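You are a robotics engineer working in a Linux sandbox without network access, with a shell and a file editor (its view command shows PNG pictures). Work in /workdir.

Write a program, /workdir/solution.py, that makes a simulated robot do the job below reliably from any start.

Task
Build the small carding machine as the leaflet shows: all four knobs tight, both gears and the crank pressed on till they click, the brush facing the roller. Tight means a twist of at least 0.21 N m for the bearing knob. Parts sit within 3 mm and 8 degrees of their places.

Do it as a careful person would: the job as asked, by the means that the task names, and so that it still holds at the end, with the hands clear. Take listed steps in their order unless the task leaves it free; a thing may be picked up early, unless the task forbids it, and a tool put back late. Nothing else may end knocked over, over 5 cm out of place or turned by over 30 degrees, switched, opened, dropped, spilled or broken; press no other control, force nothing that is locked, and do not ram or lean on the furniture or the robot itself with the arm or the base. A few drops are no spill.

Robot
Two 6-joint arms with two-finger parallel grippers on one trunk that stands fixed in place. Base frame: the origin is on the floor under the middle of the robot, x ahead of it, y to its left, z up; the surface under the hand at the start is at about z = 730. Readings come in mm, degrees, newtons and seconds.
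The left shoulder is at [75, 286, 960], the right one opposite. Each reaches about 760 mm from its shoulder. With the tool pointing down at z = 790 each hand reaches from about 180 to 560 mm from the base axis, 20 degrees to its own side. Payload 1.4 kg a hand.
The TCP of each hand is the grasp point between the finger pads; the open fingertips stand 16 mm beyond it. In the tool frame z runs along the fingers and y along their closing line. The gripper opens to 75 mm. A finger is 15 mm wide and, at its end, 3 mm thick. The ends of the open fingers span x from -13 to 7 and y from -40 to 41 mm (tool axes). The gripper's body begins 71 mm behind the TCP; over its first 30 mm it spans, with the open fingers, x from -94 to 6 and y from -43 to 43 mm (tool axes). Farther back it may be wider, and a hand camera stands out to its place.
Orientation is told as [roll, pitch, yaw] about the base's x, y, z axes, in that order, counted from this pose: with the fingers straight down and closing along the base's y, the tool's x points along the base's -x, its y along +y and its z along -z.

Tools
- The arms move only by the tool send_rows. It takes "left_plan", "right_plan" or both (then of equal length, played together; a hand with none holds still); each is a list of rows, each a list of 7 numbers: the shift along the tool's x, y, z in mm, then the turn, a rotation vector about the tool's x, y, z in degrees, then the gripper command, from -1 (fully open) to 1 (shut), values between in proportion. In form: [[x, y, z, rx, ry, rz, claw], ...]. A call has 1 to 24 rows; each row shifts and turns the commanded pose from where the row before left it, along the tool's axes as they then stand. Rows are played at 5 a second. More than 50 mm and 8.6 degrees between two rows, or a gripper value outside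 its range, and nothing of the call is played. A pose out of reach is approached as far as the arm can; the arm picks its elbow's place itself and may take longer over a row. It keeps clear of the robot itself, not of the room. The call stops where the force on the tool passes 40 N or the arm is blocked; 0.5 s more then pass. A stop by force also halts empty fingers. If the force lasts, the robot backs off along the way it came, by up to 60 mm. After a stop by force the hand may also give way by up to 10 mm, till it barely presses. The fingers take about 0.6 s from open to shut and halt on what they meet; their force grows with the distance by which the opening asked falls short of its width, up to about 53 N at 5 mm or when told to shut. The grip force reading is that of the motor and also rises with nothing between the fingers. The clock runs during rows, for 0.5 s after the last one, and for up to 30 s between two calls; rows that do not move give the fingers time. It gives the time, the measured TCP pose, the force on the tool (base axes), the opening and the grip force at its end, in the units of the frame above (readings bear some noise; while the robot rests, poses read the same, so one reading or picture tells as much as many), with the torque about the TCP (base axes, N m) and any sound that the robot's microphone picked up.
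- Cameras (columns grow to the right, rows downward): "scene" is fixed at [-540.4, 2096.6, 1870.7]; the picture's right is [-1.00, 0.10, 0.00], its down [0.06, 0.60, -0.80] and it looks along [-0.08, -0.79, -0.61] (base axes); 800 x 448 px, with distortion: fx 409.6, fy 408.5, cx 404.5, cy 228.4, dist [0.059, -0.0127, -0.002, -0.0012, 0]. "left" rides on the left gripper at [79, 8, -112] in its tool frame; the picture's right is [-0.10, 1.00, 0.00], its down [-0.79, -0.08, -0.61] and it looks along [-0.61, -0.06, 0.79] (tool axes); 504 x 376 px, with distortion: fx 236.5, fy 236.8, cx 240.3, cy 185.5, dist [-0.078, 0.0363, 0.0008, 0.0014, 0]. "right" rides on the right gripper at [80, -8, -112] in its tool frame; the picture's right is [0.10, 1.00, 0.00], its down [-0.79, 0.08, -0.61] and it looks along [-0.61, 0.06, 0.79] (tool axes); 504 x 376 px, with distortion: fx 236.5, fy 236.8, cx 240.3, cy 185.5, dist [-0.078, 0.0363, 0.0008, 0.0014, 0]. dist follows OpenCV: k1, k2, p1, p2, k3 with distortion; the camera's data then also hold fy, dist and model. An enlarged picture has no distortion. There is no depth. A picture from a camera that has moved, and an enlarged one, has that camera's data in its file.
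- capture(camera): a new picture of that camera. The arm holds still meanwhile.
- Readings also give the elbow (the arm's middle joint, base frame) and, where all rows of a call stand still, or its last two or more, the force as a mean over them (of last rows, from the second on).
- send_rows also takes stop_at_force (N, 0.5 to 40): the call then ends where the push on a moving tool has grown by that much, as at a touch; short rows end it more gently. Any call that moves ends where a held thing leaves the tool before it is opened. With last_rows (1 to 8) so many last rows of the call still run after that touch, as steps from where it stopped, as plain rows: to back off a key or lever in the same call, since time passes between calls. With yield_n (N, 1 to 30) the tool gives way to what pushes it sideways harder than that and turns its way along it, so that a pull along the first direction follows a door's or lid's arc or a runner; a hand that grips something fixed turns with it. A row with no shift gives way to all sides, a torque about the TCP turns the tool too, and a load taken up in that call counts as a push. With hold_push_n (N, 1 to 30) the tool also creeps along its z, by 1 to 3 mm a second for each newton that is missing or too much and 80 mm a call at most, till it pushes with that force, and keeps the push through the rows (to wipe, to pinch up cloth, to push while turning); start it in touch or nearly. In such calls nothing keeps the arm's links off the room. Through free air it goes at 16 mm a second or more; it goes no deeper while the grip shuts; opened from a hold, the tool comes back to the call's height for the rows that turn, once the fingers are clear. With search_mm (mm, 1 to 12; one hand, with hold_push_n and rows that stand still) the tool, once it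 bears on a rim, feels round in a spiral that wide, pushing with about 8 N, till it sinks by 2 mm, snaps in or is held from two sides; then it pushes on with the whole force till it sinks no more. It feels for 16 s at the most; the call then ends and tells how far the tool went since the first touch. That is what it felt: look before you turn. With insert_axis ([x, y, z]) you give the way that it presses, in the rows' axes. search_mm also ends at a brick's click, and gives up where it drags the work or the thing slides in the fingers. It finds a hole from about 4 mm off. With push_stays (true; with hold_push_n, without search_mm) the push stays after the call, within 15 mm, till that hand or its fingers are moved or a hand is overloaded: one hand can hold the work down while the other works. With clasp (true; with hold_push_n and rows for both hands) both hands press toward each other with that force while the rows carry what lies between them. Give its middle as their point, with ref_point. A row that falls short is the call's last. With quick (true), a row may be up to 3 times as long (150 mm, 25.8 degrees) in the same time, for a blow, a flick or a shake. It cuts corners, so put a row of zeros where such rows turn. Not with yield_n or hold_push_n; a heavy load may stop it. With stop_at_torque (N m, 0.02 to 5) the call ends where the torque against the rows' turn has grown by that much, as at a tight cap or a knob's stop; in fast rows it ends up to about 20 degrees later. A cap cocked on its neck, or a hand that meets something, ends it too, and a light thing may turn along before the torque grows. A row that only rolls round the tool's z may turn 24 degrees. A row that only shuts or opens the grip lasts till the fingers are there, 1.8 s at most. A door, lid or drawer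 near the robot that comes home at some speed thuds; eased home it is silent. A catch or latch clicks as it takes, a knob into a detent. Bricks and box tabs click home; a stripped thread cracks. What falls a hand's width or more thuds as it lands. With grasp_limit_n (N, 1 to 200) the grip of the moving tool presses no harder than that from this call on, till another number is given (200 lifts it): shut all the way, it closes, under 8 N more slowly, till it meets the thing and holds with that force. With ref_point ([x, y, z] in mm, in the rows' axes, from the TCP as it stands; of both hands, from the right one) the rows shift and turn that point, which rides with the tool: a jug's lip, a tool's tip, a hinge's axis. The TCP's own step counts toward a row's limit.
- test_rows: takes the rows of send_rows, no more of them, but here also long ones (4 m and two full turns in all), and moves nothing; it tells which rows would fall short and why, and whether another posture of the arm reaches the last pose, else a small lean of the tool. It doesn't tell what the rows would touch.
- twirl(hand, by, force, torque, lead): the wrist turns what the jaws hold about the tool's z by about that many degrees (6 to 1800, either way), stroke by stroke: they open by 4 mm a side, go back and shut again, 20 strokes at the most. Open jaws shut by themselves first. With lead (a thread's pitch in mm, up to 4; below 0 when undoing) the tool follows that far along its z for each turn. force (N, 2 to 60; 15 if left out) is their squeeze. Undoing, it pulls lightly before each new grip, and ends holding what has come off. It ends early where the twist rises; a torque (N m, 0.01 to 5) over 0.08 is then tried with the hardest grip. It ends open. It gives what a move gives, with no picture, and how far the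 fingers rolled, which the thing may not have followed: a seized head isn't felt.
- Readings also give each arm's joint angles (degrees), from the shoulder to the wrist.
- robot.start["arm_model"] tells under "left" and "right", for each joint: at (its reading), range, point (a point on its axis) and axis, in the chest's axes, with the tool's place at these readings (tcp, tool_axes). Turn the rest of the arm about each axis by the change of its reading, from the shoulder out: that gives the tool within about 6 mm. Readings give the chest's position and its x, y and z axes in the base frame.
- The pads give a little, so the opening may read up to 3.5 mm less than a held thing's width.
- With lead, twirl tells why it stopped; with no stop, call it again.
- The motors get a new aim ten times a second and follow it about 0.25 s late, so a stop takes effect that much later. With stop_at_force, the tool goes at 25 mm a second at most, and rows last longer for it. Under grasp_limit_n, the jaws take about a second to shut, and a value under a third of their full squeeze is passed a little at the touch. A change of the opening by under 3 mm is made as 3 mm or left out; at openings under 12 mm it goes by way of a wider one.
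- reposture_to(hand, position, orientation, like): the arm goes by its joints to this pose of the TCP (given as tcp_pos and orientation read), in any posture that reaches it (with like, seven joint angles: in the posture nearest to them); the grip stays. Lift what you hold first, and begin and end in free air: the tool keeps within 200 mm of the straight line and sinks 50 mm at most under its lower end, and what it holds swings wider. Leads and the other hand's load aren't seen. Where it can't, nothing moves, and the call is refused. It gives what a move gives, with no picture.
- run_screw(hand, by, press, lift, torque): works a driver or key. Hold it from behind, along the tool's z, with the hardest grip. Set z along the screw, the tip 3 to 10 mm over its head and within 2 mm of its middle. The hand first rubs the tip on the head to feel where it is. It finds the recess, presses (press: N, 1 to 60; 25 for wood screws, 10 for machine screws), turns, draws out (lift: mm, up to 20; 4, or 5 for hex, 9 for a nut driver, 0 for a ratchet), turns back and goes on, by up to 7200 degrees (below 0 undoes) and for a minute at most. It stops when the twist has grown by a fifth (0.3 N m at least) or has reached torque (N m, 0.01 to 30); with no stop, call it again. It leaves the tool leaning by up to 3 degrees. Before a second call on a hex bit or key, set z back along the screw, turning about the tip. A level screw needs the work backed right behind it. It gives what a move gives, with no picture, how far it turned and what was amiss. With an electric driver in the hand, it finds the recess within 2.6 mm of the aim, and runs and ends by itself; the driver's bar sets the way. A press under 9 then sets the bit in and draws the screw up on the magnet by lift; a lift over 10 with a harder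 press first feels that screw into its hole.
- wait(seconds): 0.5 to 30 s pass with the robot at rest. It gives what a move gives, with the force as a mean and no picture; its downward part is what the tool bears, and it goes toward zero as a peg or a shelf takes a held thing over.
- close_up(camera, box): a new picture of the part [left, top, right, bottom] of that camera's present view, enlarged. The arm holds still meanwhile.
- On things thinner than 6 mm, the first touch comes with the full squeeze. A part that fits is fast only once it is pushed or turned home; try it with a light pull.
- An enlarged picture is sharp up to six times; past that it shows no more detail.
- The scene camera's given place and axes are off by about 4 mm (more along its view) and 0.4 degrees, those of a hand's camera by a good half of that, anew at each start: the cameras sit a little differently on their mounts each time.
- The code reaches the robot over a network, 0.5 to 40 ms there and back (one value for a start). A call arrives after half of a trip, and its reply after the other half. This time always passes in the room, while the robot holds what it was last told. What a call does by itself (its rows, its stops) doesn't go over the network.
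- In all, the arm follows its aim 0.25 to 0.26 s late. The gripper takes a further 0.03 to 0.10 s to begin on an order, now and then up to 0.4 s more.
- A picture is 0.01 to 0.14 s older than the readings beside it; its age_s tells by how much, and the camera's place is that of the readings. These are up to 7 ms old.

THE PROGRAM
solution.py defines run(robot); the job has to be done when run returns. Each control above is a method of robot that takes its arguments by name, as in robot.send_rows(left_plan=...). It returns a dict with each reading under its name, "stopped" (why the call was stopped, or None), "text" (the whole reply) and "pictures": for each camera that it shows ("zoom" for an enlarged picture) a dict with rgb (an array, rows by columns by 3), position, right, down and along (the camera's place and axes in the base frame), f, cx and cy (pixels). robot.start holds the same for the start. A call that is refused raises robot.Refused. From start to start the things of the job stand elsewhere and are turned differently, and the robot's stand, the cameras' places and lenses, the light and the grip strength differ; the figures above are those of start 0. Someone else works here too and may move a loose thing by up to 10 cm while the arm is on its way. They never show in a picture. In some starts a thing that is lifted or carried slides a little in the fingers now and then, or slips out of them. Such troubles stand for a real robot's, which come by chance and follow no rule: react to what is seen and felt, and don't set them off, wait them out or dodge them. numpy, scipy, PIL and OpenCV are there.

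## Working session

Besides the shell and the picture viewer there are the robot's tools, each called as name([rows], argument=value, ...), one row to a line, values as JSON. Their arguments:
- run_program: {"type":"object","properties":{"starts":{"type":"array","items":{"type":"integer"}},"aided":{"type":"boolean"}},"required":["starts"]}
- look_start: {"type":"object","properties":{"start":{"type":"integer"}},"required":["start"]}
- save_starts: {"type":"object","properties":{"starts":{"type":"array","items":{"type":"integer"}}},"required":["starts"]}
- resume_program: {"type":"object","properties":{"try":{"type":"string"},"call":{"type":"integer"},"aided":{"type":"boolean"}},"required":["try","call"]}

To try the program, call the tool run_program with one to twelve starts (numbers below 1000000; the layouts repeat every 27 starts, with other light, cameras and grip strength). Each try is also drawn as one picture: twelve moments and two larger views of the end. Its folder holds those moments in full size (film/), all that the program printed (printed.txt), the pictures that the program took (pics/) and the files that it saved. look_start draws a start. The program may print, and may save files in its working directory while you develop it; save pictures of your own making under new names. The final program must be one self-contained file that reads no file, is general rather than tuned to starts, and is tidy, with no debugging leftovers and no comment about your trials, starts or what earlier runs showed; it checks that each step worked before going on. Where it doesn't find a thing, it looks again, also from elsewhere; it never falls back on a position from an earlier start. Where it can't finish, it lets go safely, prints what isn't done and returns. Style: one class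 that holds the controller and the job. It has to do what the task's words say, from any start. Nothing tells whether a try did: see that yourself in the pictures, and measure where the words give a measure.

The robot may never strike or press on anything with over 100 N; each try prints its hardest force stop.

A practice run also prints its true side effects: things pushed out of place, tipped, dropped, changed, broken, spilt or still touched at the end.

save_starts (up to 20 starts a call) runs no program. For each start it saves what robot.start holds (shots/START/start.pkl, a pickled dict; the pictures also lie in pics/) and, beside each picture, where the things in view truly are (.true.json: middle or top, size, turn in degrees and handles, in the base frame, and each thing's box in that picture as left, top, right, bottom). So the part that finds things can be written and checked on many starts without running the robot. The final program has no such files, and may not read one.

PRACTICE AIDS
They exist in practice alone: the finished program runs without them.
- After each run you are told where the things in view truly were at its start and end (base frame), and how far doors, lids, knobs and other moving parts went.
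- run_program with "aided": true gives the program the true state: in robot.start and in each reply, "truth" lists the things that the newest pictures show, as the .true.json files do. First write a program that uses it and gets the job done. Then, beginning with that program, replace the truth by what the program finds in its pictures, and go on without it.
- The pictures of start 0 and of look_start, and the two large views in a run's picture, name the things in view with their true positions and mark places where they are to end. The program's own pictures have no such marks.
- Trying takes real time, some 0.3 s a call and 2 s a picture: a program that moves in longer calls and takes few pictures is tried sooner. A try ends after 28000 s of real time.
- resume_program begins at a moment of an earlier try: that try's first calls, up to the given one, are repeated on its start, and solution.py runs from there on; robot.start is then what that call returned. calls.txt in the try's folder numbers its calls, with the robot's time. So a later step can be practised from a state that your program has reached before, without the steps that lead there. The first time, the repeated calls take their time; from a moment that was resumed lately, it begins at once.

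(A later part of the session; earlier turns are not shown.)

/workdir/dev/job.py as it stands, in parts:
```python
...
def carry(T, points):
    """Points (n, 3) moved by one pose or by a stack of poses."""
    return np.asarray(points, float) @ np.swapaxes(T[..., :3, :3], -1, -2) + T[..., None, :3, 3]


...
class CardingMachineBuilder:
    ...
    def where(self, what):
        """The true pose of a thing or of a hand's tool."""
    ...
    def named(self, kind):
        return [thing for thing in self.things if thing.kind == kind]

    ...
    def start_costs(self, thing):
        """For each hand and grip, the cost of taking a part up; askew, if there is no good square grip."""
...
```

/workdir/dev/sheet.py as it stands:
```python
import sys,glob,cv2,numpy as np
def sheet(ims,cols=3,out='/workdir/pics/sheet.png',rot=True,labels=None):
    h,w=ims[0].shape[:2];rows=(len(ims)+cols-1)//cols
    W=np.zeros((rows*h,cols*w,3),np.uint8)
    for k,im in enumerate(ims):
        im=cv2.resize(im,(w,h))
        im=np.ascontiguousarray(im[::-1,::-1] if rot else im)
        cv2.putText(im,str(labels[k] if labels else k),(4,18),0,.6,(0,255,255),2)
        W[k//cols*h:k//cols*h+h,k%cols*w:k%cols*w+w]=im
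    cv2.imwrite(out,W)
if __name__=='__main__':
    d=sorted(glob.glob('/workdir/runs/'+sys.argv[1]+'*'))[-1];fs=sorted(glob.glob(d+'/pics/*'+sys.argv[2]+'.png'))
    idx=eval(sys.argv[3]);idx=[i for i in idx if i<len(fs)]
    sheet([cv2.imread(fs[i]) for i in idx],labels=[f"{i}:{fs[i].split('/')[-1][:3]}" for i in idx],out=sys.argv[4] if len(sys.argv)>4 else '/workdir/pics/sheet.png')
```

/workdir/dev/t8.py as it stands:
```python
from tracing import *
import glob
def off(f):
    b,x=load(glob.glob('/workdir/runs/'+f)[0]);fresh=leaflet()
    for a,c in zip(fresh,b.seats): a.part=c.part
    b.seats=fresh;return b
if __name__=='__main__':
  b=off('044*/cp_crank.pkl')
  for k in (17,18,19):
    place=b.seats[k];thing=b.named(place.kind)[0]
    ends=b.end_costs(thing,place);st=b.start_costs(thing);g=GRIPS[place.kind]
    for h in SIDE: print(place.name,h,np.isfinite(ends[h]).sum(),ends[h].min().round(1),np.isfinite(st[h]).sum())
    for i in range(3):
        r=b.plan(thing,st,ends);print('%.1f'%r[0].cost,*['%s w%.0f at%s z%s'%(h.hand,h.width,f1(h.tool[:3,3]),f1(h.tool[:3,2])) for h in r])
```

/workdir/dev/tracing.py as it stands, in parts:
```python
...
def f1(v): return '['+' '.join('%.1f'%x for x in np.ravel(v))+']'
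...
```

```bash
cd /workdir; cat dev/see.py; sed -n 585,665p runs/051_start2/log.txt | grep -v "CHECKP\|fingers" | cut -c1-190
```

```text
import sys,glob,cv2,numpy as np
from sheet import sheet
d=sorted(glob.glob('/workdir/runs/'+sys.argv[1]+'*'))[-1];ims=[];lab=[]
for a in sys.argv[2:]:
    n,*k=a.split(':');im=cv2.imread(f'{d}/o/{int(n):03d}.jpg');c=im.shape[1]//504
    for j in ([int(x) for x in k] or range(c)): ims.append(im[:,504*j:504*j+504]);lab.append(f'{n}:{j}')
sheet(ims,min(len(ims),4 if len(ims)>6 or len(ims)==4 else 3),rot=False,labels=lab)
 846  1050   settle right 5 miss [0.4 -0.2 -0.0]
 847  1050   look#157 r cam [-0.8 -0.3 0.2] | frame 0.85/97  | washer 0.76/49 [0.7 0.8 -0.4 0.3 -0.3 -0.0]
 850  1053   settle right 3 miss [-0.1 0.6 0.5]
 853  1055   look#158 r cam [-0.2 0.2 -0.1] | frame 0.85/116  | washer 0.88/46 [-1.0 0.2 -1.0 -0.0 -1.9 -0.0]
 853  1055  plan washer 3.6 right at[-10.0 -8.6 8.1] z[0.6 0.5 -0.5]
 853  1055  > engage washer far right washer
 859  1064   look#159 lr cam [0.9 0.7 0.5] [-0.9 0.4 0.2] | frame 0.72/93  | washer 0.96/63 [-0.4 0.7 1.0 0.5 -0.3 -1.2]
 861  1066   settle right 2 miss [0.3 1.4 0.7]
 863  1066   look#160 lr cam [0.1 -0.1 -0.0] [-0.6 0.7 0.6] | frame 0.67/96  | washer 0.97/65 [-0.7 0.4 1.2 0.3 0.4 -0.8]
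 866  1069   settle right 3 miss [-0.2 0.3 1.5]
 869  1071   look#161 lr cam [0.1 -0.1 0.0] [0.3 1.0 0.0] | frame 0.68/106  | washer 0.90/60 [0.2 0.2 -0.5 -0.1 -0.0 0.0]
 869  1071   offset short [11.3] entry 17 aside [1.3]
 871  1077  stir 1.2 [-1.0 -0.2 7.7 0.6 -0.1 0.1] -> [-1.3 1.9 7.5 1.1 0.1 0.6]
 871  1077  > release washer frame
 873  1080  > review washer far right washer
 875  1080   look#162 lr cam [0.0 -0.1 -0.1] [0.2 0.6 -0.5] | frame 0.77/162  | washer 0.90/60 [0.0 0.0 0.0 0.0 0.0 0.0]
 875  1080  offset short [0.3] entry 17 aside [0.6]
 875  1080 > mount near left washer
 875  1080  real 1059 {'close_up': 131, 'send_rows': 586}
 875  1080  offset short [-83.0] entry 17 aside [243.6]
 875  1080  offset short [-83.1] entry 17 aside [284.3]
 875  1080  offset short [-83.1] entry 17 aside [284.3]
 875  1080  plan washer 6.4 right at[-5.0 -8.6 10.4] z[0.4 0.7 -0.6]
 875  1080  > grasp washer
 880  1088   settle right 1 miss [-1.0 -0.5 1.8]
 881  1088   look#163 r cam [0.4 0.1 0.4] | frame 0.97/46  | washer 0.73/67 [0.1 0.3 0.5 0.5 -0.2 -0.0]
 885  1092   settle right 4 miss [-0.3 -0.8 -1.0]
 886  1092   look#164 r cam [0.4 1.6 -0.3] | frame 0.97/39  | washer 0.57/70 [0.2 -0.1 -0.4 -0.1 -0.4 -0.0]
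 889  1095   settle right 3 miss [-0.5 -0.3 -0.6]
 892  1098   look#165 r cam [-0.3 -1.5 0.1] | frame 0.86/86  | washer 0.78/42 [-0.4 -0.1 -0.1 -0.2 -0.5 0.2]
 892  1098  plan washer 15.2 right at[-5.6 -9.3 8.4] z[0.4 0.7 -0.7] left at[-9.7 3.5 -1.8] z[0.9 -0.3 0.3]
 892  1098  > hand_over washer
 895  1108   > grasp washer
 900  1116    settle left 2 miss [-1.7 -1.2 0.7]
 902  1116    look#166 lr cam [-0.5 0.1 0.9] [0.1 -0.2 1.1] | frame 0.86/172  | washer 0.89/54 [-1.3 0.0 1.9 -0.2 0.3 0.2]
 905  1119    settle left 3 miss [0.4 -0.6 -0.7]
 907  1119    look#167 lr cam [0.3 1.4 0.3] [-0.1 0.4 0.5] | frame 0.86/155  | washer 0.92/12 [-0.1 -0.0 -0.1 0.1 1.1 -0.1]
 909  1121    settle left 2 miss [0.7 0.2 -0.9]
 914  1125    look#168 lr cam [0.1 0.1 0.2] [-0.4 0.0 0.2] | frame 0.85/174  | washer 0.90/46 [-0.2 0.1 -0.2 -0.2 -0.3 0.5]
 914  1125  plan washer 2.8 left at[-7.4 2.8 -3.4] z[0.9 -0.3 0.3]
 914  1125  > engage washer near left washer
 920  1136   look#169 lr cam [0.4 0.2 0.0] [-0.3 1.6 -0.7] | frame 0.80/153  | washer 0.96/50 [0.4 0.0 -0.5 -0.2 -0.7 0.5]
 922  1138   settle left 2 miss [-0.2 1.4 -0.3]
 924  1138   look#170 lr cam [-0.5 -0.9 -0.0] [0.0 -0.2 -0.3] | frame 0.80/154  | washer 0.97/40 [0.0 0.0 0.0 -0.1 -0.2 0.3]
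 932  1144   settle left 8 miss [-0.4 -0.6 -2.1]
 935  1145   look#171 lr cam [-0.2 0.3 -0.0] [0.1 -0.2 -0.0] | frame 0.77/146  | washer 0.98/35 [-0.1 -0.0 0.2 -0.1 0.1 0.1]
 935  1145   offset short [12.6] entry 17 aside [1.0]
 936  1147  > release washer frame
 938  1150  > review washer near left washer
 940  1150   look#172 lr cam [-0.3 -0.0 -0.7] [0.0 -0.1 -0.1] | frame 0.74/202  | washer 0.98/35 [0.0 0.0 0.0 0.0 0.0 0.0]
 940  1150  offset short [0.3] entry 17 aside [0.7]
 940  1150 > mount near right washer
 940  1150  real 1117 {'close_up': 138, 'send_rows': 626}
 940  1150  offset short [-83.0] entry 17 aside [165.6]
 940  1150  plan washer NONE
 940  1150  > relocate washer
 940  1150   TROUBLE the washer is out of reach
 940  1150  > recover
 943  1163   > find_frame
 945  1165    look#173 r cam [0.6 -0.6 -0.7] | frame 0.86/340  | washer 0.00/0 [0.0 -0.0 0.0 -0.0 -0.0 0.0]
 947  1168    look#174 l cam [0.6 1.5 -0.5] | frame 0.91/292  | washer 0.00/0 [-0.0 0.0 -0.0 -0.0 -0.0 0.0]
 947  1168    frame at [-27.9 11.0 0.1 0.0 -0.3 3.6]
 947  1168  real 1133 {'close_up': 139, 'send_rows': 631}
 947  1168  offset short [-83.0] entry 17 aside [165.8]
 947  1168  plan washer NONE
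 947  1168  > relocate washer
 947  1168   TROUBLE the washer is out of reach
 947  1168  > recover
```

```bash
cd /workdir; python3 dev/see.py 051_start5 123 126 127 128 133; grep -n "plan washer\|find washer" runs/051_start5/log.txt | cut -c1-150; cat > /tmp/a.py <<'EOF'
from t8 import *
b=off('051_start2/cp_t1.pkl')
place=b.seats[10]
for t in b.named('washer'):
    print(t.parent is b.bench,f1(b.where(t)[:3,3]))
for t in b.things:
    if t.parent is b.bench: print(t.kind,f1(carry(b.where(t),[t.model.centre])), f1(b.where(t)[:3,2]))
EOF
cd dev; PYTHONPATH=. python3 /tmp/a.py
```

```text
463: 614   791  plan washer 4.5 left at[-5.0 -4.2 13.3] z[0.4 0.3 -0.9]
484: 631   850   find washer True 0.69 [410.0 -119.7 749.3] up [-0.0 0.0 -1.0]
486: 631   850  plan washer 4.4 left at[1.7 9.5 -9.5] z[-0.1 -0.6 0.8]
507: 647   892   find washer True 0.69 [409.9 -119.7 749.2] up [0.0 0.0 1.0]
509: 647   892  plan washer 4.0 left at[5.0 4.2 13.3] z[-0.4 -0.3 -0.9]
530: 662   931   find washer True 0.68 [410.0 -119.6 749.2] up [0.0 -0.0 1.0]
532: 662   931  plan washer 4.1 left at[5.0 4.2 13.3] z[-0.4 -0.3 -0.9]
553: 677   969   find washer True 0.70 [409.9 -119.8 749.3] up [0.0 0.0 1.0]
555: 677   969  plan washer 4.0 left at[5.0 4.2 13.3] z[-0.4 -0.3 -0.9]
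576: 692  1009   find washer True 0.69 [409.9 -119.7 749.3] up [0.0 0.0 1.0]
578: 692  1009  plan washer 4.3 left at[-6.5 0.0 13.3] z[0.5 -0.0 -0.9]Traceback (most recent call last):
  File "/tmp/a.py", line 1, in <module>
    from t8 import *
  File "/workdir/dev/t8.py", line 1, in <module>
    from tracing import *
  File "/workdir/dev/tracing.py", line 2, in <module>
    from dbg import *
  File "/workdir/dev/dbg.py", line 3, in <module>
    import job
  File "/workdir/dev/job.py", line 12, in <module>
    import cv2
ModuleNotFoundError: No module named 'cv2'
```

View /workdir/pics/sheet.png

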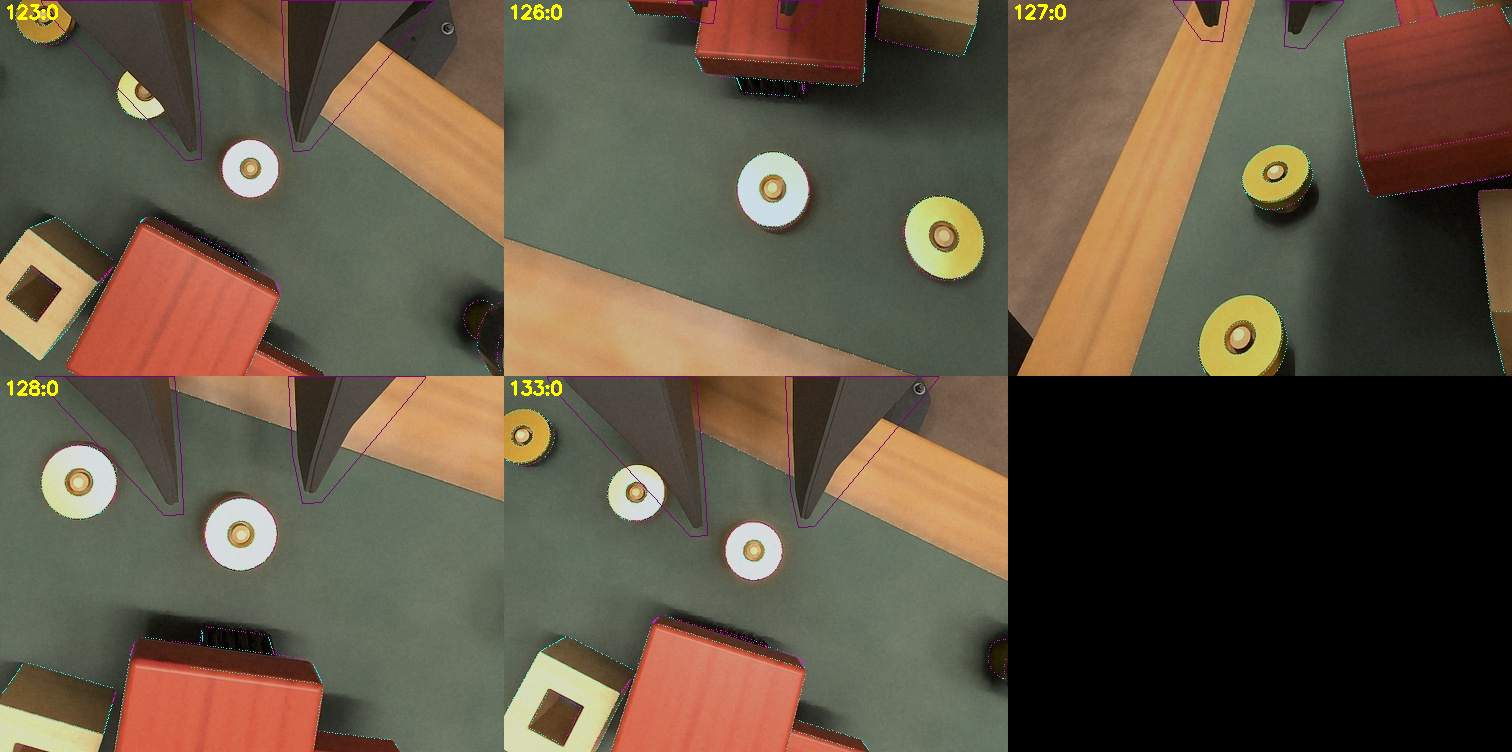

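```bash
cd /workdir/dev; export PYTHONPATH=/workdir/dev:$PYTHONPATH; python3 /tmp/a.py; cat src/b_shapes.py
```

```text
True [415.8 -113.6 747.7]
False [561.9 81.0 835.5]
False [642.1 88.2 836.0]
False [659.5 -127.7 835.7]
frame [609.4 -5.9 796.2] [-0.0 -0.0 1.0]
large gear [473.5 230.4 799.1] [0.0 0.0 1.0]
small gear [493.2 -222.7 760.3] [-0.0 -0.0 1.0]
crank [489.8 -301.9 776.3] [-0.0 -0.0 1.0]
pick [489.0 -16.7 793.9] [-0.0 -0.0 1.0]
washer [415.8 -113.5 749.7] [0.0 0.0 1.0]
brush [447.5 -122.2 767.8] [-0.7 -0.5 -0.6]
knob [386.5 -38.0 756.4] [-0.0 -0.0 1.0]
knob [417.8 231.3 756.6] [-0.0 -0.0 1.0]
knob [389.0 44.1 756.5] [-0.0 -0.0 1.0]
knob [367.4 155.7 747.6] [-0.0 0.0 1.0]
# ---------------------------------------------------------------- shapes

# The tones of each stuff where it faces the light, where it is in shade, and their spread.
STUFFS = {
    'board': ((4.61, -0.09, 0.15), (4.00, -0.07, 0.14), (0.25, 0.035, 0.03)),
    'bench': ((4.89, 0.35, 0.54), (4.40, 0.38, 0.56), (0.22, 0.05, 0.09)),
    'oak': ((5.09, 0.27, 0.49), (4.62, 0.34, 0.59), (0.26, 0.07, 0.07)),
    'pale': ((5.29, 0.13, 0.33), (4.71, 0.24, 0.44), (0.25, 0.065, 0.06)),
    'cream': ((5.43, 0.03, 0.18), (4.93, 0.13, 0.30), (0.22, 0.05, 0.08)),
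    'brown': ((4.57, 0.36, 0.31), (3.92, 0.37, 0.39), (0.26, 0.055, 0.06)),
    'red': ((4.65, 0.84, 0.32), (4.07, 0.85, 0.40), (0.30, 0.11, 0.08)),
    'yellow': ((4.85, 0.25, 1.00), (4.61, 0.29, 1.29), (0.30, 0.07, 0.28)),
    'brass': ((4.95, 0.23, 0.80), (4.07, 0.38, 1.09), (0.36, 0.13, 0.25)),
    'black': ((4.35, 0.05, 0.06), (3.65, 0.08, 0.13), (0.36, 0.055, 0.055)),
    'steel': ((5.05, 0.08, 0.10), (4.60, 0.18, 0.27), (0.33, 0.08, 0.12)),
    'card': ((5.02, -0.06, 0.02), (4.65, 0.01, 0.09), (0.28, 0.045, 0.045)),
    'label': ((4.50, -0.10, 0.30), (4.10, -0.22, 0.43), (0.35, 0.12, 0.10)),
    'hole': ((4.30, 0.30, 0.45), (3.30, 0.30, 0.45), (0.55, 0.20, 0.30)),
    'any': ((5.00, 0.15, 0.20), (4.20, 0.25, 0.35), (0.70, 0.30, 0.40)),
}
STUFF = {name: k for k, name in enumerate(STUFFS)}
STUFF_TONES, STUFF_SPREAD = np.split(np.float32(list(STUFFS.values())), [2], axis=1)
UNMIX = np.float32(np.linalg.cholesky(np.linalg.inv([[1, -0.3, -0.3], [-0.3, 1, 0.55], [-0.3, 0.55, 1]])))
BOARD_COLOUR = np.array([90, 100, 85.0])


def tones(rgb):
    """Brightness and two hues of colours, on a logarithmic scale."""
    r, g, b = np.moveaxis(np.log(np.asarray(rgb, np.float32) + 10), -1, 0)
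    return np.stack([(r + g + b) / 3, r - g, g - b], -1)


def mismatch(tone, stuff):
    """Squared distances of tones from a stuff in the light and in shade (the last axis)."""
    off = (tone[..., None, :] - STUFF_TONES[stuff]) / STUFF_SPREAD[stuff]
    return (np.square(off.reshape(-1, 3) @ UNMIX) @ np.ones(3, np.float32)).reshape(off.shape[:-1])


def box(stuff, x, y, z, fillet=0.8, sharp=1.0):
    """A box between the limits x, y, z; sharp tells how far its edges can be trusted (0: not drawn)."""
    low, high = np.array([x, y, z], float).T
    return SimpleNamespace(stuff=STUFF[stuff], axis=-1, low=low, high=high, fillet=fillet, sharp=sharp)


def rod(stuff, axis, centre, radius, ends, fillet=0.4, sharp=1.0):
    """A cylinder along a coordinate axis; centre holds the other two coordinates."""
    limits = [(c - radius, c + radius) for c in centre]
    limits.insert(axis, ends)
    shape = box(stuff, *limits, fillet, sharp)
    shape.axis = axis
    return shape


def mark(at):
    """Limits of a shape without thickness, such as a label or the mouth of a hole."""
    return at - 0.05, at + 0.05


def edge_samples(shape):
    """Yields each edge as points, tangents, the normals of its two faces, and the radius it is rounded to."""
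    middle, half = (shape.low + shape.high) / 2, (shape.high - shape.low) / 2
    flat = half.min() < 0.2
    fillet = 0 if flat else shape.fillet
    axes = np.eye(3)

    def along(a):
        count = int(np.clip(2 * half[a] / 0.8, 2, 200))
        return middle + np.outer(np.linspace(-1, 1, count) * max(half[a] - fillet - 0.6, 0.1), axes[a])

    if shape.axis < 0:
        for a, s, t in itertools.product(range(3), (-1, 1), (-1, 1)):
            i, j = (a + 1) % 3, (a + 2) % 3
            if half[a] < 1 or (half[i] < 0.2 and s < 0) or (half[j] < 0.2 and t < 0):
                continue
            m, n = s * axes[i], t * axes[j]
            points = along(a) + m * (half[i] - fillet) + n * (half[j] - fillet)
            if flat:
                m = n = m if half[j] < 0.2 else n
            yield points, axes[a], m, n, fillet
        return
    a, i, j = shape.axis, (shape.axis + 1) % 3, (shape.axis + 2) % 3
    angle = np.linspace(0, 2 * np.pi, int(np.clip(8 * half[i], 24, 200)), endpoint=False)
    outward = np.outer(np.cos(angle), axes[i]) + np.outer(np.sin(angle), axes[j])
    for end in (1,) if flat else (1, -1):
        points = middle + outward * (half[i] - fillet) + end * axes[a] * (half[a] - fillet)
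        yield points, np.cross(axes[a], outward), outward, outward if flat else end * axes[a], fillet
    if half[a] > 1:
        for way in (1, -1):
            yield along(a), way * axes[a], np.zeros(3), np.zeros(3), half[i]


def skin_samples(shape, spacing):
    """Yields each face as points, their normals and the area that each stands for."""
    middle, half = (shape.low + shape.high) / 2, (shape.high - shape.low) / 2
    cells = np.clip(np.rint(2 * half / spacing), 1 if shape.axis < 0 else 2, 60)
    for a, side in itertools.product(range(3), (-1, 1)):
        spots = np.stack(grid(*[[side] if k == a else (2 * np.arange(n) + 1) / n - 1 for k, n in enumerate(cells)]), 1)
        normals = np.tile(side * np.eye(3)[a], (len(spots), 1))
        if shape.axis >= 0:
            radial = spots * (np.arange(3) != shape.axis)
            spots += unit(radial) * np.abs(radial).max(1, keepdims=True) - radial
            normals = normals if a == shape.axis else unit(radial)
        yield middle + spots * half, normals, np.full(len(spots), 4 * half.prod() / half[a] / len(spots))


def make_model(shapes, guises=(np.eye(3),), notches=None):
    """Tables of a rigid thing's shapes, edges and skin; guises are turns after which it looks much the same."""
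    model = SimpleNamespace(shapes=shapes, guises=guises, notches=notches)
    low, high = np.array([s.low for s in shapes]), np.array([s.high for s in shapes])
    model.middle, model.half = (low + high) / 2, (high - low) / 2
    model.stuff = np.array([s.stuff for s in shapes])
    model.round = np.array([(np.arange(3) != s.axis) & (s.axis >= 0) for s in shapes], float)
    model.radius = (model.half * model.round).max(1)
    model.solid = model.half.min(1) > 0.2
    model.centre, model.extent = (low.min(0) + high.max(0)) / 2, (high.max(0) - low.min(0)) / 2
    edges = [(k, s, *edge) for k, s in enumerate(shapes) if s.sharp for edge in edge_samples(s)]
    columns = []
    for number, (k, shape, points, tangent, m, n, radius) in enumerate(edges):
        step = length(points[1] - points[0])
        vectors = [np.broadcast_to(v, points.shape) for v in (points, tangent, m, n)]
        numbers = (radius, step, shape.sharp, k, number, np.arange(len(points)))
        columns.append(vectors + [np.broadcast_to(v, len(points)) for v in numbers])
    names = 'point tangent first second radius step sharp shape edge place'.split()
    model.edges = {name: np.concatenate(column) for name, column in zip(names, zip(*columns))}
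    beside = distance(model, model.edges['point'] + 1.2 * model.edges['first'])
    inlaid = (model.edges['radius'] > 0) | (model.edges['sharp'] == 1) | (beside < 0.3)
    model.edges = {name: column[inlaid] for name, column in model.edges.items()}
    model.hull = np.concatenate([
        (points + radius * (m + n))[np.unique(np.linspace(0, len(points) - 1, len(points) // 10 + 2).astype(int))]
        for s, solid in zip(shapes, model.solid) if solid for points, _, m, n, radius in edge_samples(s) if m.any()])
    model.hull = model.hull[np.unique(np.rint(model.hull / 2), axis=0, return_index=True)[1]]
    coloured = [s for s, solid in zip(shapes, model.solid) if s.stuff == STUFF['board']
                or solid and s.stuff not in (STUFF['any'], STUFF['bench'])]
    spacing = np.sqrt(sum(area.sum() for s in coloured for _, _, area in skin_samples(s, 99)) / 400)
    faces = [(*face, np.full(len(face[0]), s.stuff)) for s in coloured for face in skin_samples(s, spacing)]
    point, normal, area, stuff = map(np.concatenate, zip(*faces))
    bare = distance(model, point + 0.5 * normal) > 0
    model.skin = SimpleNamespace(point=point[bare], normal=normal[bare], area=area[bare], stuff=stuff[bare])
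    model.cloud = np.r_[model.hull[::len(model.hull) // 150 + 1], model.skin.point[::5]]
    return model


def cast(model, origin, rays):
    """For rays from one origin: how many ray lengths ahead each shape is entered (inf: missed)."""
    offset = origin - model.middle
    with np.errstate(all='ignore'):
        slope = 1 / np.where(np.abs(rays) < 1e-9, 1e-9, rays)[:, None]
        centre, spread = -offset * slope, model.half * np.abs(slope)
        enter, leave = (centre - spread).max(2), (centre + spread).min(2)
        a, b = rays ** 2 @ model.round.T, rays @ (offset * model.round).T
        root = np.sqrt(b * b - a * ((offset ** 2 * model.round).sum(1) - model.radius ** 2))
        enter = np.where(model.radius > 0, np.maximum(enter, (-b - root) / a), enter)
        leave = np.where(model.radius > 0, np.minimum(leave, (-b + root) / a), leave)
        return np.where((enter < leave) & (enter > 0), enter, np.inf)


def distance(model, points, beyond=90.0):
    """Signed distance of points (n, 3) to the solid shapes of a model, as far as it is less than beyond."""
    nearest = np.full(len(points), beyond)
    x, y, z = np.ascontiguousarray(points.T)
    for k in np.flatnonzero(model.solid):
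        middle, half = model.middle[k], model.half[k]
        near = np.flatnonzero((np.abs(z - middle[2]) < half[2] + beyond) & (np.abs(y - middle[1]) < half[1] + beyond)
                              & (np.abs(x - middle[0]) < half[0] + beyond))
        offset = points[near] - middle
        gap = np.abs(offset) - half
        if model.radius[k]:
            gap = np.stack([length(offset * model.round[k]) - model.radius[k], gap[:, model.round[k].argmin()]], 1)
        nearest[near] = np.minimum(nearest[near], length(np.maximum(gap, 0)) + np.minimum(gap.max(1), 0))
    return nearest
```

```bash
cd /workdir; sed -n 640,655p runs/051_start16/log.txt | cut -c1-170; cd dev; export PYTHONPATH=/workdir/dev:$PYTHONPATH; cat > /tmp/a.py <<'EOF'
from t8 import *
b=off('051_start16/cp_t4.pkl')
for t in b.things:
    if t.parent is b.bench: print(t.kind,f1(carry(t.local,[t.model.centre])), f1(t.local[:3,2]),t.checked)
k=[t for t in b.named('knob') if t.parent is b.bench]
for t in k:
    st=b.start_costs(t);print({h:(np.isfinite(c).sum(),c.min()) for h,c in st.items()})
    for o in b.things:
        if o is not t and o.parent is b.bench:
            o.lost=True;st=b.start_costs(t);o.lost=False
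            print('  without',o.kind,{h:(int(np.isfinite(c).sum()),round(c.min(),1)) for h,c in st.items()})
EOF
python3 /tmp/a.py; grep -n "inspect knob" -A4 /workdir/runs/051_start16/log.txt | grep look | tail -4 | cut -c1-120
```

```text
 799  1137   look#158 l cam [-0.2 0.1 -0.1] | frame 0.96/195  | knob 0.83/85 [-0.0 -0.1 0.1 -0.0 0.5 -0.0]
 799  1137   height 0.11
 800  1139 > mount near right knob
 800  1139  real 1082 {'close_up': 107, 'send_rows': 681}
 800  1139  CHECKPOINT near right knob
 800  1139  > inspect knob
 804  1145   look#159 r cam [0.9 -1.4 0.0] | frame 0.86/170  | knob 0.70/48 [-0.0 0.0 0.0 0.2 0.8 -0.0]
 806  1148   look#160 r cam [-0.9 0.7 -0.2] | frame 0.79/172  | knob 0.57/73 [0.0 0.0 -0.0 -0.0 -0.3 0.0]
 806  1148   find knob True 0.64 [559.6 -70.6 753.0] up [0.3 1.0 0.0]
 806  1148  offset short [-86.4] entry 13 aside [77.5]
 806  1148  plan knob NONE
 806  1148  > relocate knob
 806  1148   TROUBLE the knob is out of reach
 806  1148   CHECKPOINT t4
 806  1148  > recover
 807  1156   > find_frame
frame [94.8 2.4 56.6] [-0.0 0.0 1.0] False
large gear [-64.8 252.9 59.5] [0.0 -0.0 1.0] True
small gear [-55.4 -200.9 20.8] [0.0 -0.0 1.0] True
crank [-60.3 -280.3 36.9] [-0.0 0.0 1.0] True
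pick [-55.1 4.9 54.4] [0.0 0.0 1.0] True
brush [-3.8 -90.0 19.6] [-0.0 1.0 -0.0] False
knob [19.6 -40.6 14.0] [0.3 1.0 0.0] True
{'left': (np.int64(0), np.float64(inf)), 'right': (np.int64(0), np.float64(inf))}
  without frame {'left': (0, np.float64(inf)), 'right': (0, np.float64(inf))}
  without large gear {'left': (0, np.float64(inf)), 'right': (0, np.float64(inf))}
  without small gear {'left': (0, np.float64(inf)), 'right': (0, np.float64(inf))}
  without crank {'left': (0, np.float64(inf)), 'right': (0, np.float64(inf))}
  without pick {'left': (0, np.float64(inf)), 'right': (0, np.float64(inf))}
  without brush {'left': (0, np.float64(inf)), 'right': (0, np.float64(inf))}
591- 722   996   look#146 l cam [-0.0 0.8 0.7] | frame 0.63/152  | knob 0.78/90 [-0.0 0.0 0.0 0.0 0.0 0.7]
592- 724   999   look#147 l cam [-0.2 -0.2 0.3] | frame 0.79/113  | knob 0.72/80 [-0.0 -0.0 0.0 -0.0 0.0 -0.1]
646- 804  1145   look#159 r cam [0.9 -1.4 0.0] | frame 0.86/170  | knob 0.70/48 [-0.0 0.0 0.0 0.2 0.8 -0.0]
647- 806  1148   look#160 r cam [-0.9 0.7 -0.2] | frame 0.79/172  | knob 0.57/73 [0.0 0.0 -0.0 -0.0 -0.3 0.0]
```

```bash
cd /workdir; for s in 0 3 5 2 16; do echo == $s; awk '/> mount near cap/{f=1} /> mount far left washer/{f=0} f' runs/051_start$s/log.txt | grep -v "CHECKP\|fingers\|settle\|real\|  look" | sed -E 's/ cam (\[[^]]*\] ?)+//' | cut -c1-150 | head -24; done
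```

```text
== 0
 527   688 > mount near cap
 527   688  > inspect cap
 531   695   guises cap *47.1(8.1) 11.7(-0.2) 12.9(-1.1) 7.2(-1.9)
 531   695   find cap True 0.93 [502.0 -372.3 743.5] up [-0.0 -0.0 1.0]
 531   695  offset short [-80.5 -81.5] entry 31 aside [277.0 384.8]
 531   695  plan cap 22.6 right at[0.0 -5.1 14.1] z[0.0 0.3 -0.9] left at[0.0 90.0 5.8] z[0.0 -0.9 -0.5]
 531   695  > grasp cap
 543   709  plan cap 20.4 right at[-0.1 -4.2 14.3] z[0.0 0.4 -0.9] left at[0.0 90.0 5.8] z[0.0 -0.9 -0.5]
 543   709  > hand_over cap
 547   721   > grasp cap
 563   734  plan cap 8.1 left at[0.3 88.7 4.8] z[-0.0 -0.9 -0.5]
 563   734  > engage cap near cap
 583   752   offset short [21.9 22.4] entry 31 aside [1.2 0.7]
 584   756  > release cap frame
 586   758  > review cap near cap
 588   758   guises cap *23.4(0.0) 1.1(0.4) 23.9(-0.3) 9.6(1.2)
 588   758  offset short [-0.9 0.1] entry 31 aside [2.7 1.3]
 588   758  > recover
 591   767   > find_frame
 595   774    frame at [-46.5 -31.4 -0.0 0.0 -0.3 25.0]
 595   774  > inspect cap
 599   782   guises cap *36.8(0.0) 6.5(-1.4) 32.0(1.5) 17.0(-0.3)
 599   782   find cap True 0.96 [553.2 -93.7 825.4] up [-0.0 -0.0 1.0]
 599   782  offset short [0.6 0.1] entry 31 aside [1.1 1.3]
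== 3
 429   528 > mount near cap
 429   528  > inspect cap
 433   534   guises cap *42.7(5.1) 4.9(-2.9) 21.0(-7.7) 5.0(-3.3)
 433   534   find cap True 0.88 [545.0 -388.3 743.5] up [-0.0 0.0 1.0]
 433   534  offset short [-82.1 -81.6] entry 31 aside [283.6 455.6]
 433   534  plan cap 7.0 right at[0.0 72.5 13.0] z[0.0 0.5 -0.9]
 433   534  > grasp cap
 445   548  plan cap 1.9 right at[-0.2 73.1 13.0] z[-0.0 0.5 -0.9]
 445   548  > engage cap near cap
 468   572   offset short [22.4 22.9] entry 31 aside [1.1 0.9]
 469   574  > release cap frame
 471   577  > review cap near cap
 473   577   guises cap 20.1(0.0) 3.5(3.9) *31.2(10.7) 17.1(4.7)
 473   577  offset short [13.9 14.4] entry 31 aside [0.6 0.2]
 473   577  > recover
 476   585   > find_frame
 480   591    frame at [-0.2 -0.1 0.0 -0.0 -0.1 0.0]
 480   591  > inspect cap
 484   600   guises cap *35.2(0.0) 2.5(-2.6) 25.4(-6.9) 13.2(-3.3)
 484   600   find cap True 0.92 [595.1 -44.7 825.6] up [-0.0 0.0 1.0]
 484   600  offset short [0.5 0.3] entry 31 aside [0.7 0.7]
== 5
 496   636 > mount near cap
 496   636  > inspect cap
 500   644   guises cap *41.9(9.0) 21.8(15.4) 33.3(20.7) 15.1(10.7)
 500   644   find cap True 0.88 [609.0 -423.3 743.6] up [-0.0 0.0 1.0]
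 500   644  offset short [-81.8 -81.4] entry 31 aside [310.1 475.8]
 500   644  plan cap 17.6 right at[-0.0 -36.5 9.6] z[0.0 0.8 -0.6] left at[0.0 83.9 10.8] z[0.0 -0.3 -0.9]
 500   644  > grasp cap
 513   659  plan cap 13.6 right at[0.1 -36.5 8.2] z[-0.0 0.8 -0.6] left at[0.0 83.9 10.8] z[0.0 -0.3 -0.9]
 513   659  > hand_over cap
 517   670   > grasp cap
 535   686  plan cap 7.2 left at[0.2 83.5 10.0] z[-0.0 -0.3 -0.9]
 535   686  > engage cap near cap
 558   705   offset short [26.0 25.3] entry 31 aside [1.1 0.9]
 559   708  > release cap frame
 561   710  > review cap near cap
 563   710   guises cap 25.3(0.0) 5.4(9.2) *40.5(15.7) 14.7(5.9)
 563   710  offset short [14.4 14.3] entry 31 aside [1.0 0.8]
 563   710  > recover
 566   719   > find_frame
 570   724    frame at [-55.1 0.2 -0.0 0.0 -0.2 10.5]
 570   724  > inspect cap
 574   733   guises cap *37.8(0.0) 2.6(-3.1) 33.1(-1.5) 13.8(0.7)
 574   733   find cap True 0.97 [541.1 -52.4 825.6] up [-0.0 -0.0 1.0]
 574   733  offset short [0.3 0.5] entry 31 aside [1.2 0.8]
== 2
 562   656 > mount near cap
 562   656  > inspect cap
 564   660   mistrust right
 566   666   guises cap *54.8(32.9) 13.7(13.7) 16.2(-3.0) 8.8(6.9)
 566   666   find cap True 0.71 [475.8 -493.1 738.7] up [-0.1 -1.0 0.0]
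 566   666  offset short [-82.7 -80.4] entry 31 aside [339.3 539.2]
 566   666  plan cap 18.4 right at[-11.3 -2.0 0.0] z[1.0 0.2 0.0] left at[0.0 83.9 10.8] z[0.0 -0.3 -0.9]
 566   666  > grasp cap
 576   678  plan cap 16.7 right at[-14.5 -0.4 -0.0] z[1.0 0.3 0.0] left at[0.0 83.9 10.8] z[0.0 -0.3 -0.9]
 576   678  > hand_over cap
 580   691   > grasp cap
 599   706  plan cap 4.9 left at[0.0 84.7 9.7] z[-0.0 -0.3 -0.9]
 599   706  > engage cap near cap
 618   728   stir 1.5 [0.5 -0.6 1.6 -0.2 0.1 -0.1] -> [-0.2 -0.6 -2.5 -0.4 0.3 -0.0]
 621   730   offset short [31.7 24.1] entry 31 aside [2.1 1.3]
 636   740   offset short [17.4 19.4] entry 31 aside [1.1 0.9]
 637   743  > release cap frame
 639   745  > review cap near cap
 641   745   guises cap 28.0(0.0) 5.8(4.3) *32.3(5.8) 9.8(2.7)
 641   745  offset short [14.3 14.7] entry 31 aside [0.3 0.4]
 641   745  > recover
 644   754   > find_frame
 648   760    frame at [-56.6 2.3 0.1 0.0 -0.2 22.1]
 648   760  > inspect cap
== 16
 346   434 > mount near cap
 346   434  > inspect cap
 350   442   guises cap *46.8(8.7) 11.3(4.4) 26.6(-8.7) 7.3(-3.3)
 350   442   find cap True 0.94 [545.0 -436.3 743.5] up [-0.0 0.0 1.0]
 350   442  offset short [-82.3 -82.1] entry 31 aside [324.6 502.9]
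 350   442  plan cap 6.9 right at[0.0 72.5 13.0] z[0.0 0.5 -0.9]
 350   442  > grasp cap
 362   456  plan cap 1.1 right at[-0.2 72.5 11.9] z[-0.0 0.5 -0.9]
 362   456  > engage cap near cap
 383   478   offset short [22.3 22.2] entry 31 aside [1.1 1.1]
 384   481  > release cap frame
 386   483  > review cap near cap
 388   483   guises cap 18.9(0.0) 4.9(4.7) *28.3(10.0) 2.3(4.1)
 388   483  offset short [13.7 13.9] entry 31 aside [0.5 0.4]
 388   483  > recover
 391   492   > find_frame
 395   497    frame at [-0.4 -0.2 0.1 -0.0 -0.1 -0.0]
 395   497  > inspect cap
 399   506   guises cap *32.9(0.0) 12.7(4.3) 33.2(2.6) 12.9(0.2)
 399   506   find cap True 0.91 [595.0 -44.3 825.5] up [-0.0 0.0 1.0]
 399   506  offset short [0.6 -0.1] entry 31 aside [0.6 1.1]
```

```bash
cd /workdir; awk '/> review cap near cap/{f=1} f&&/look#/{print; n++; if(n==5) exit}' runs/051_start16/log.txt | cut -c1-120;  awk '/> review cap near cap/{f=1} f&&/look#/{print; exit}' runs/051_start3/log.txt | cut -c1-60
```

```text
 388   483   look#85 lr cam [0.1 0.0 0.0] [-0.3 0.1 -1.4] | frame 0.75/314  | cap 0.78/231 [0.0 0.0 0.0 0.0 0.0 0.0]
 393   494    look#86 r cam [0.3 -0.8 -0.2] | frame 0.89/367  | cap 0.91/157 [-0.0 0.1 0.0 -0.0 -0.5 -0.0]
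 395   497    look#87 l cam [-0.6 1.1 -0.4] | frame 0.89/291  | cap 0.86/150 [0.0 -0.1 0.0 -0.0 -0.2 -0.0]
 397   504   look#88 r cam [0.2 -0.6 -0.2] | frame 0.90/368  | cap 0.91/230 [-0.2 0.1 0.1 0.1 0.4 0.0]
 399   506   look#89 r cam [0.7 -0.3 0.4] | frame 0.88/294  | cap 0.85/226 [0.0 0.1 0.0 0.0 0.1 0.0]
 473   577   look#92 lr cam [0.0 0.0 0.0] [-0.2 0.6 -0.4] | 
```

```bash
cd /workdir; python3 dev/see.py 051_start16 85 88 89 86 87
```

```text
(no output)
```

View /workdir/pics/sheet.png

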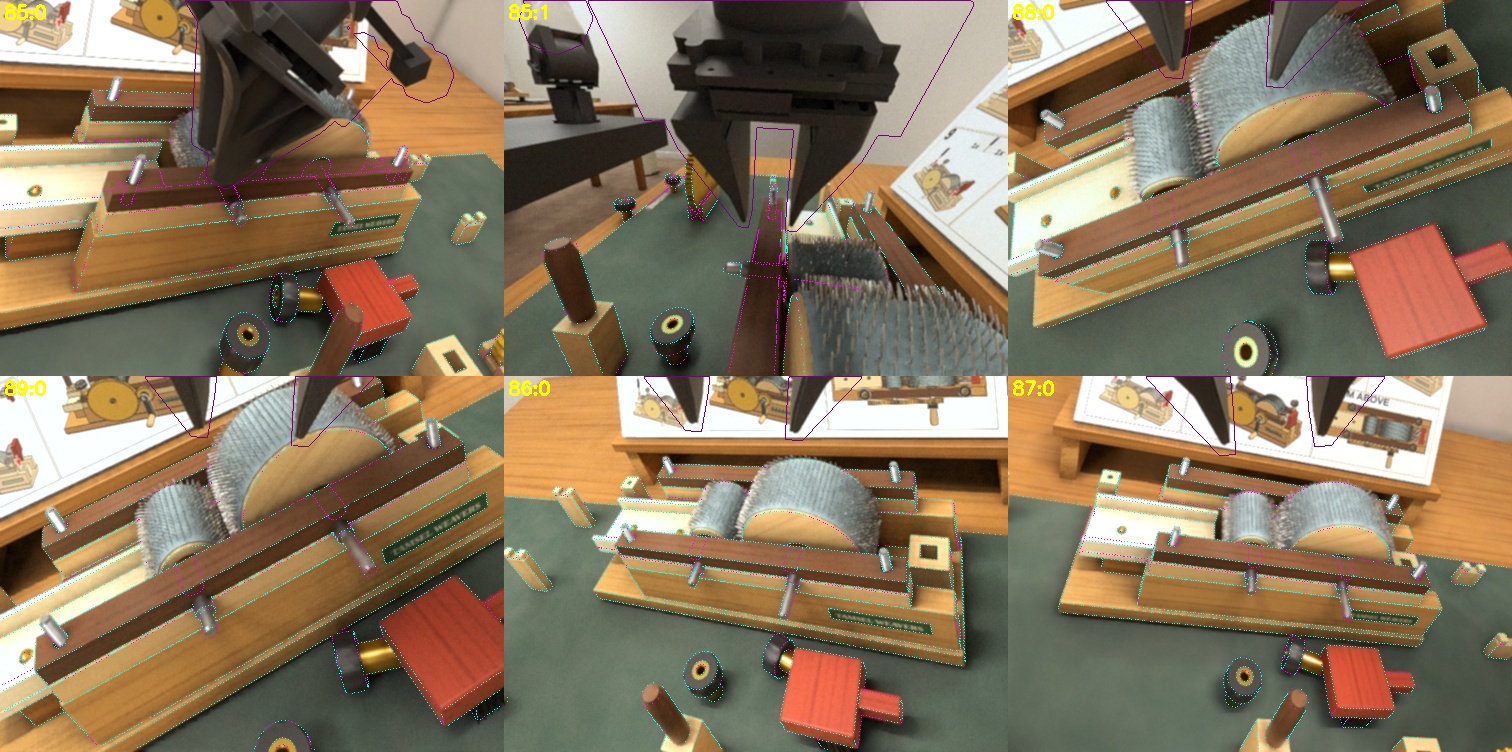

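```bash
cd /workdir; for s in 0 3 5 12 2 16; do echo == $s; grep -A3 "review block\|review cap far\|review chute" runs/051_start$s/log.txt | grep "guises\|offset" | cut -c1-110 | paste - - ; done
```

```text
== 0
 141   230   guises chute *49.0(0.0) 22.9(0.0)	 141   230  offset short [0.5 0.2] entry 9 aside [0.4 0.4]
 190   277   guises block *45.7(20.8) 8.2(4.4) 19.5(-2.2) 16.7(8.4)	 190   277  offset short [0.5 -0.2] entry 47 aside [0.6 0.5]
 271   373   guises block *38.6(17.5) 15.5(6.4) 16.5(-1.6) 16.3(9.3)	 271   373  offset short [0.8 -0.0] entry 47 aside [0.8 0.5]
 527   688   guises cap *19.0(0.0) 8.2(-0.4) 19.1(-0.5) 7.8(-0.1)	 527   688  offset short [-0.8 -0.0] entry 31 aside [2.2 1.0]
== 3
  63    97   guises chute *46.9(0.0) 13.4(0.0)	  63    97  offset short [0.2 -0.0] entry 9 aside [0.3 0.5]
 109   147   guises block *37.8(15.3) 15.6(4.9) 18.3(-1.8) 13.7(4.8)	 109   147  offset short [0.4 -0.0] entry 47 aside [1.0 1.2]
 193   266   guises block 24.3(-1.5) 5.6(-0.1) *33.1(6.7) 5.0(0.0)	 193   266  offset short [16.7 17.0] entry 47 aside [0.3 0.4]
 260   352   guises block *42.0(16.6) 14.8(4.9) 21.8(-1.1) 14.1(7.1)	 260   352  offset short [0.7 0.4] entry 47 aside [1.0 1.1]
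 429   528   guises cap *15.2(0.0) -2.6(-1.4) 7.4(-2.8) 3.6(-0.5)	 429   528  offset short [0.3 0.1] entry 31 aside [1.4 1.4]
== 5
 223   329   guises chute *55.0(0.0) 15.6(0.0)	 223   329  offset short [0.3 0.3] entry 9 aside [0.5 0.5]
 275   390   guises block *49.2(21.2) 20.0(7.1) 23.3(-1.1) 14.6(8.8)	 275   390  offset short [0.2 0.2] entry 47 aside [1.1 0.7]
 320   448   guises block *56.2(31.2) 25.7(10.5) 19.6(-0.5) 22.2(11.8)	 320   448  offset short [0.5 0.5] entry 47 aside [0.9 1.0]
 496   636   guises cap *18.9(0.0) 10.5(3.1) 15.7(4.2) 5.2(1.1)	 496   636  offset short [-0.4 0.6] entry 31 aside [2.3 1.0]
== 12
  58   102   guises chute *41.6(0.0) 15.4(0.0)	  58   102  offset short [0.1 0.3] entry 9 aside [0.3 0.4]
 105   158   guises block *35.3(12.3) 5.2(3.6) 18.8(-1.4) 8.5(4.5)	 105   158  offset short [0.9 -0.2] entry 47 aside [0.8 0.8]
 148   209   guises block *49.4(26.9) 18.7(10.2) 18.3(-1.2) 19.2(9.9)	 148   209  offset short [0.5 -0.5] entry 47 aside [0.8 0.4]
 496   610   guises cap *15.4(0.0) -4.5(0.5) 11.2(1.6) 3.7(0.3)	 496   610  offset short [-0.1 0.0] entry 31 aside [1.6 1.4]
== 2
 107   163   guises chute *45.1(0.0) 23.0(0.0)	 107   163  offset short [0.3 0.3] entry 9 aside [0.4 0.4]
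 158   218   guises block *39.7(12.5) 16.2(3.9) 23.9(-0.4) 14.9(5.9)	 158   218  offset short [0.0 0.5] entry 47 aside [1.7 0.6]
 248   328   guises block *55.9(27.4) 19.9(10.5) 23.8(-0.1) 21.3(15.9)	 248   328  offset short [0.8 0.3] entry 47 aside [0.5 0.2]
 505   587   guises cap 22.1(0.0) 10.1(0.2) *23.9(0.0) 13.9(-0.3)	 505   587  offset short [14.5 14.0] entry 31 aside [0.5 0.2]
 562   656   guises cap *20.0(0.0) 5.1(-0.5) 18.7(-0.1) 7.5(0.9)	 562   656  offset short [-0.2 0.1] entry 31 aside [0.5 0.7]
== 16
  58    96   guises chute *41.7(0.0) 13.2(0.0)	  58    96  offset short [0.2 0.2] entry 9 aside [0.6 0.5]
 102   143   guises block *37.9(16.2) 13.3(5.4) 16.4(-2.1) 14.4(5.4)	 102   143  offset short [0.3 0.2] entry 47 aside [0.9 1.1]
 144   191   guises block *52.6(27.1) 16.4(10.1) 19.0(-1.9) 17.2(8.5)	 144   191  offset short [0.6 -0.4] entry 47 aside [0.7 0.7]
 346   434   guises cap *19.8(0.0) 6.7(0.2) 18.7(-0.5) 4.4(-0.5)	 346   434  offset short [-0.2 -0.0] entry 31 aside [0.6 0.5]
```

```bash
cd /workdir; sed -n 205,275p runs/051_start0/log.txt | grep -v "CHECKP\|real" | cut -c1-200
```

```text
 271   373  offset short [-17.2 -17.9] entry 6 aside [318.6 289.5]
 271   373  plan large roller 10.6 left at[0.0 17.5 40.0] z[0.0 -0.6 -0.8]
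 271   373  > grasp large roller
 272   376   fingers left 69 -> 69.3
 276   383   settle left 1 miss [1.4 1.4 2.9]
 277   383   look#68 l cam [0.4 -0.5 -0.5] | frame 0.79/104  | large roller 0.61/86 [-1.1 1.1 0.5 -0.0 -0.6 0.4]
 284   389   settle left 7 miss [-0.2 -0.2 0.1]
 285   389   look#69 l cam [-0.3 0.9 0.3] | frame 0.77/69  | large roller 0.73/81 [1.3 -0.5 -0.4 0.0 0.0 0.1]
 286   390   settle left 1 miss [-0.7 0.5 1.3]
 287   391   fingers left 0 -> 59.5
 289   393   look#70 l cam [-0.6 1.0 -0.8] | frame 0.76/77  | large roller 0.43/55 [0.0 0.0 0.0 0.0 0.0 0.0]
 289   393   mistrust left
 289   393   look#71 l cam [-0.1 0.0 -0.1] | frame 0.75/79  | large roller 0.59/65 [3.1 -1.7 -4.5 4.6 4.2 -1.0]
 289   393  plan large roller 2.9 left at[-1.9 17.1 40.6] z[0.1 -0.7 -0.7]
 289   393  > engage large roller large roller
 291   399   TROUBLE stopped in row 12 (left hand): the arm was blocked
 291   399  > recover
 294   407   > find_frame
 296   410    look#72 r cam [0.1 0.6 -0.5] | frame 0.49/298  | large roller 0.00/0 [-0.0 0.0 0.0 -0.0 -0.0 -0.0]
 298   412    look#73 r cam [-0.0 0.1 0.1] | frame 0.51/302  | large roller 0.00/0 [-0.0 0.0 0.0 -0.0 -0.0 -0.0]
 298   412    frame at [-58.4 -33.3 0.0 0.1 -0.2 21.2]
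 298   412  > put_down large roller
 300   418   mistrust left
 300   418   look#74 l cam [0.0 0.6 -0.0] | frame 0.00/0  | large roller 0.11/62 [-0.0 -0.0 -0.1 0.0 0.0 -0.0]
 300   418   mistrust left
 300   418   mistrust left
 300   418   look#75 l cam [1.1 -0.1 -0.9] | frame 0.00/0  | large roller 0.14/69 [0.0 -0.0 -0.0 -0.0 0.0 0.0]
 300   418   mistrust left
 300   418   mistrust left
 300   418   look#76 l cam [0.0 -0.1 -0.2] | frame 0.00/0  | large roller 0.69/94 [32.4 1.8 -34.1 -3.2 44.9 2.7]
 301   421   STOP left  F [-0.7 0.1 2.3] [-1.3 -1.1 -0.6] ['left hand out of reach, approached as far as the arm can: row 4 (row 4: joint 4 at its end (1 is at the shoulder); short by 2.0 mm and 3.0 d
 301   421   TROUBLE the left hand was stopped
 301   421  > recover
 303   429   > find_frame
 305   432    look#77 r cam [0.2 0.8 -0.2] | frame 0.92/290  | large roller 0.00/0 [-0.0 0.0 0.0 0.0 -0.0 0.0]
 307   434    look#78 r cam [0.0 0.3 0.2] | frame 0.93/291  | large roller 0.00/0 [-0.0 0.0 -0.0 0.0 -0.0 0.0]
 307   434    frame at [-58.5 -33.4 0.1 0.1 -0.2 21.2]
 307   434  > put_down large roller
 309   441   look#79 l cam [0.0 0.8 0.4] | frame 0.00/0  | large roller 0.76/109 [-0.7 0.1 -6.1 -0.6 30.0 0.8]
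 316   448   settle left 7 miss [9.4 -7.6 -1.8]
 317   449   > release large roller bench
 318   450    fingers left 64 -> 63.7
 319   451  > drag
 319   451   stud [-40.0 -108.0 0.0] way [20.9 9.9 0.0] right at [-51.1 -104.0 110.1] z [0.9 -0.3 -0.2] y [0.3 0.9 0.0]
 320   452   fingers right 16 -> 16.1
 323   457   look#80 r cam [-1.6 2.2 1.4] | bench 0.44/5 [0.0 0.0 -0.3 0.0 -0.0 -0.0] | frame 0.99/112 
 324   458   settle right 1 miss [-1.5 1.6 -0.2]
 325   458   look#81 r cam [-0.2 -0.0 -0.2] | bench 0.70/10 [-0.0 0.1 -0.0 0.0 0.0 -0.0] | frame 0.99/112 
 327   460   settle right 2 miss [0.2 0.3 2.0]
 328   461   fingers right 0 -> 5.2
 329   463   drawn; left [1.3 3.3 -0.4 0.1 -0.2 0.5] effort [0.5 -0.5 -1.4 -2.9 -2.1 0.6] F [-9.9 -4.3 1.7]
 331   465   fingers right 16 -> 16.1
 332   467  > find_frame
 335   472   look#82 r cam [0.7 0.4 -0.7] | bench 0.89/209 [-0.0 -0.1 -0.0 0.0 -0.0 -0.0] | frame 0.93/285 
 338   478   look#83 l cam [-0.1 1.5 0.1] | bench 0.88/279 [-0.0 -0.0 0.0 0.0 0.0 0.0] | frame 0.80/371 
 338   478   frame at [-46.5 -31.3 0.0 0.0 -0.2 25.0]
 338   478  > inspect large roller
 340   484   look#84 l cam [-0.1 -0.4 2.1] | frame 0.00/0  | large roller 0.09/191 [0.0 0.0 0.0 0.0 0.0 0.0]
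 342   486   look#85 l cam [0.7 1.4 -1.1] | frame 0.00/0  | large roller 0.07/161 [0.0 0.0 0.0 0.0 0.0 0.0]
 342   486   guises large roller *24.4(0.0) -14.6(0.0)
 342   486   find large roller True 0.75 [456.3 343.9 793.1] up [-0.0 0.0 -1.0]
 342   486  offset short [-22.9 -21.7] entry 6 aside [484.6 480.8]
 342   486  plan large roller 1.8 left at[0.0 25.9 -35.1] z[0.0 -0.3 0.9]
 342   486  > grasp large roller
 343   490   fingers left 64 -> 63.7
```

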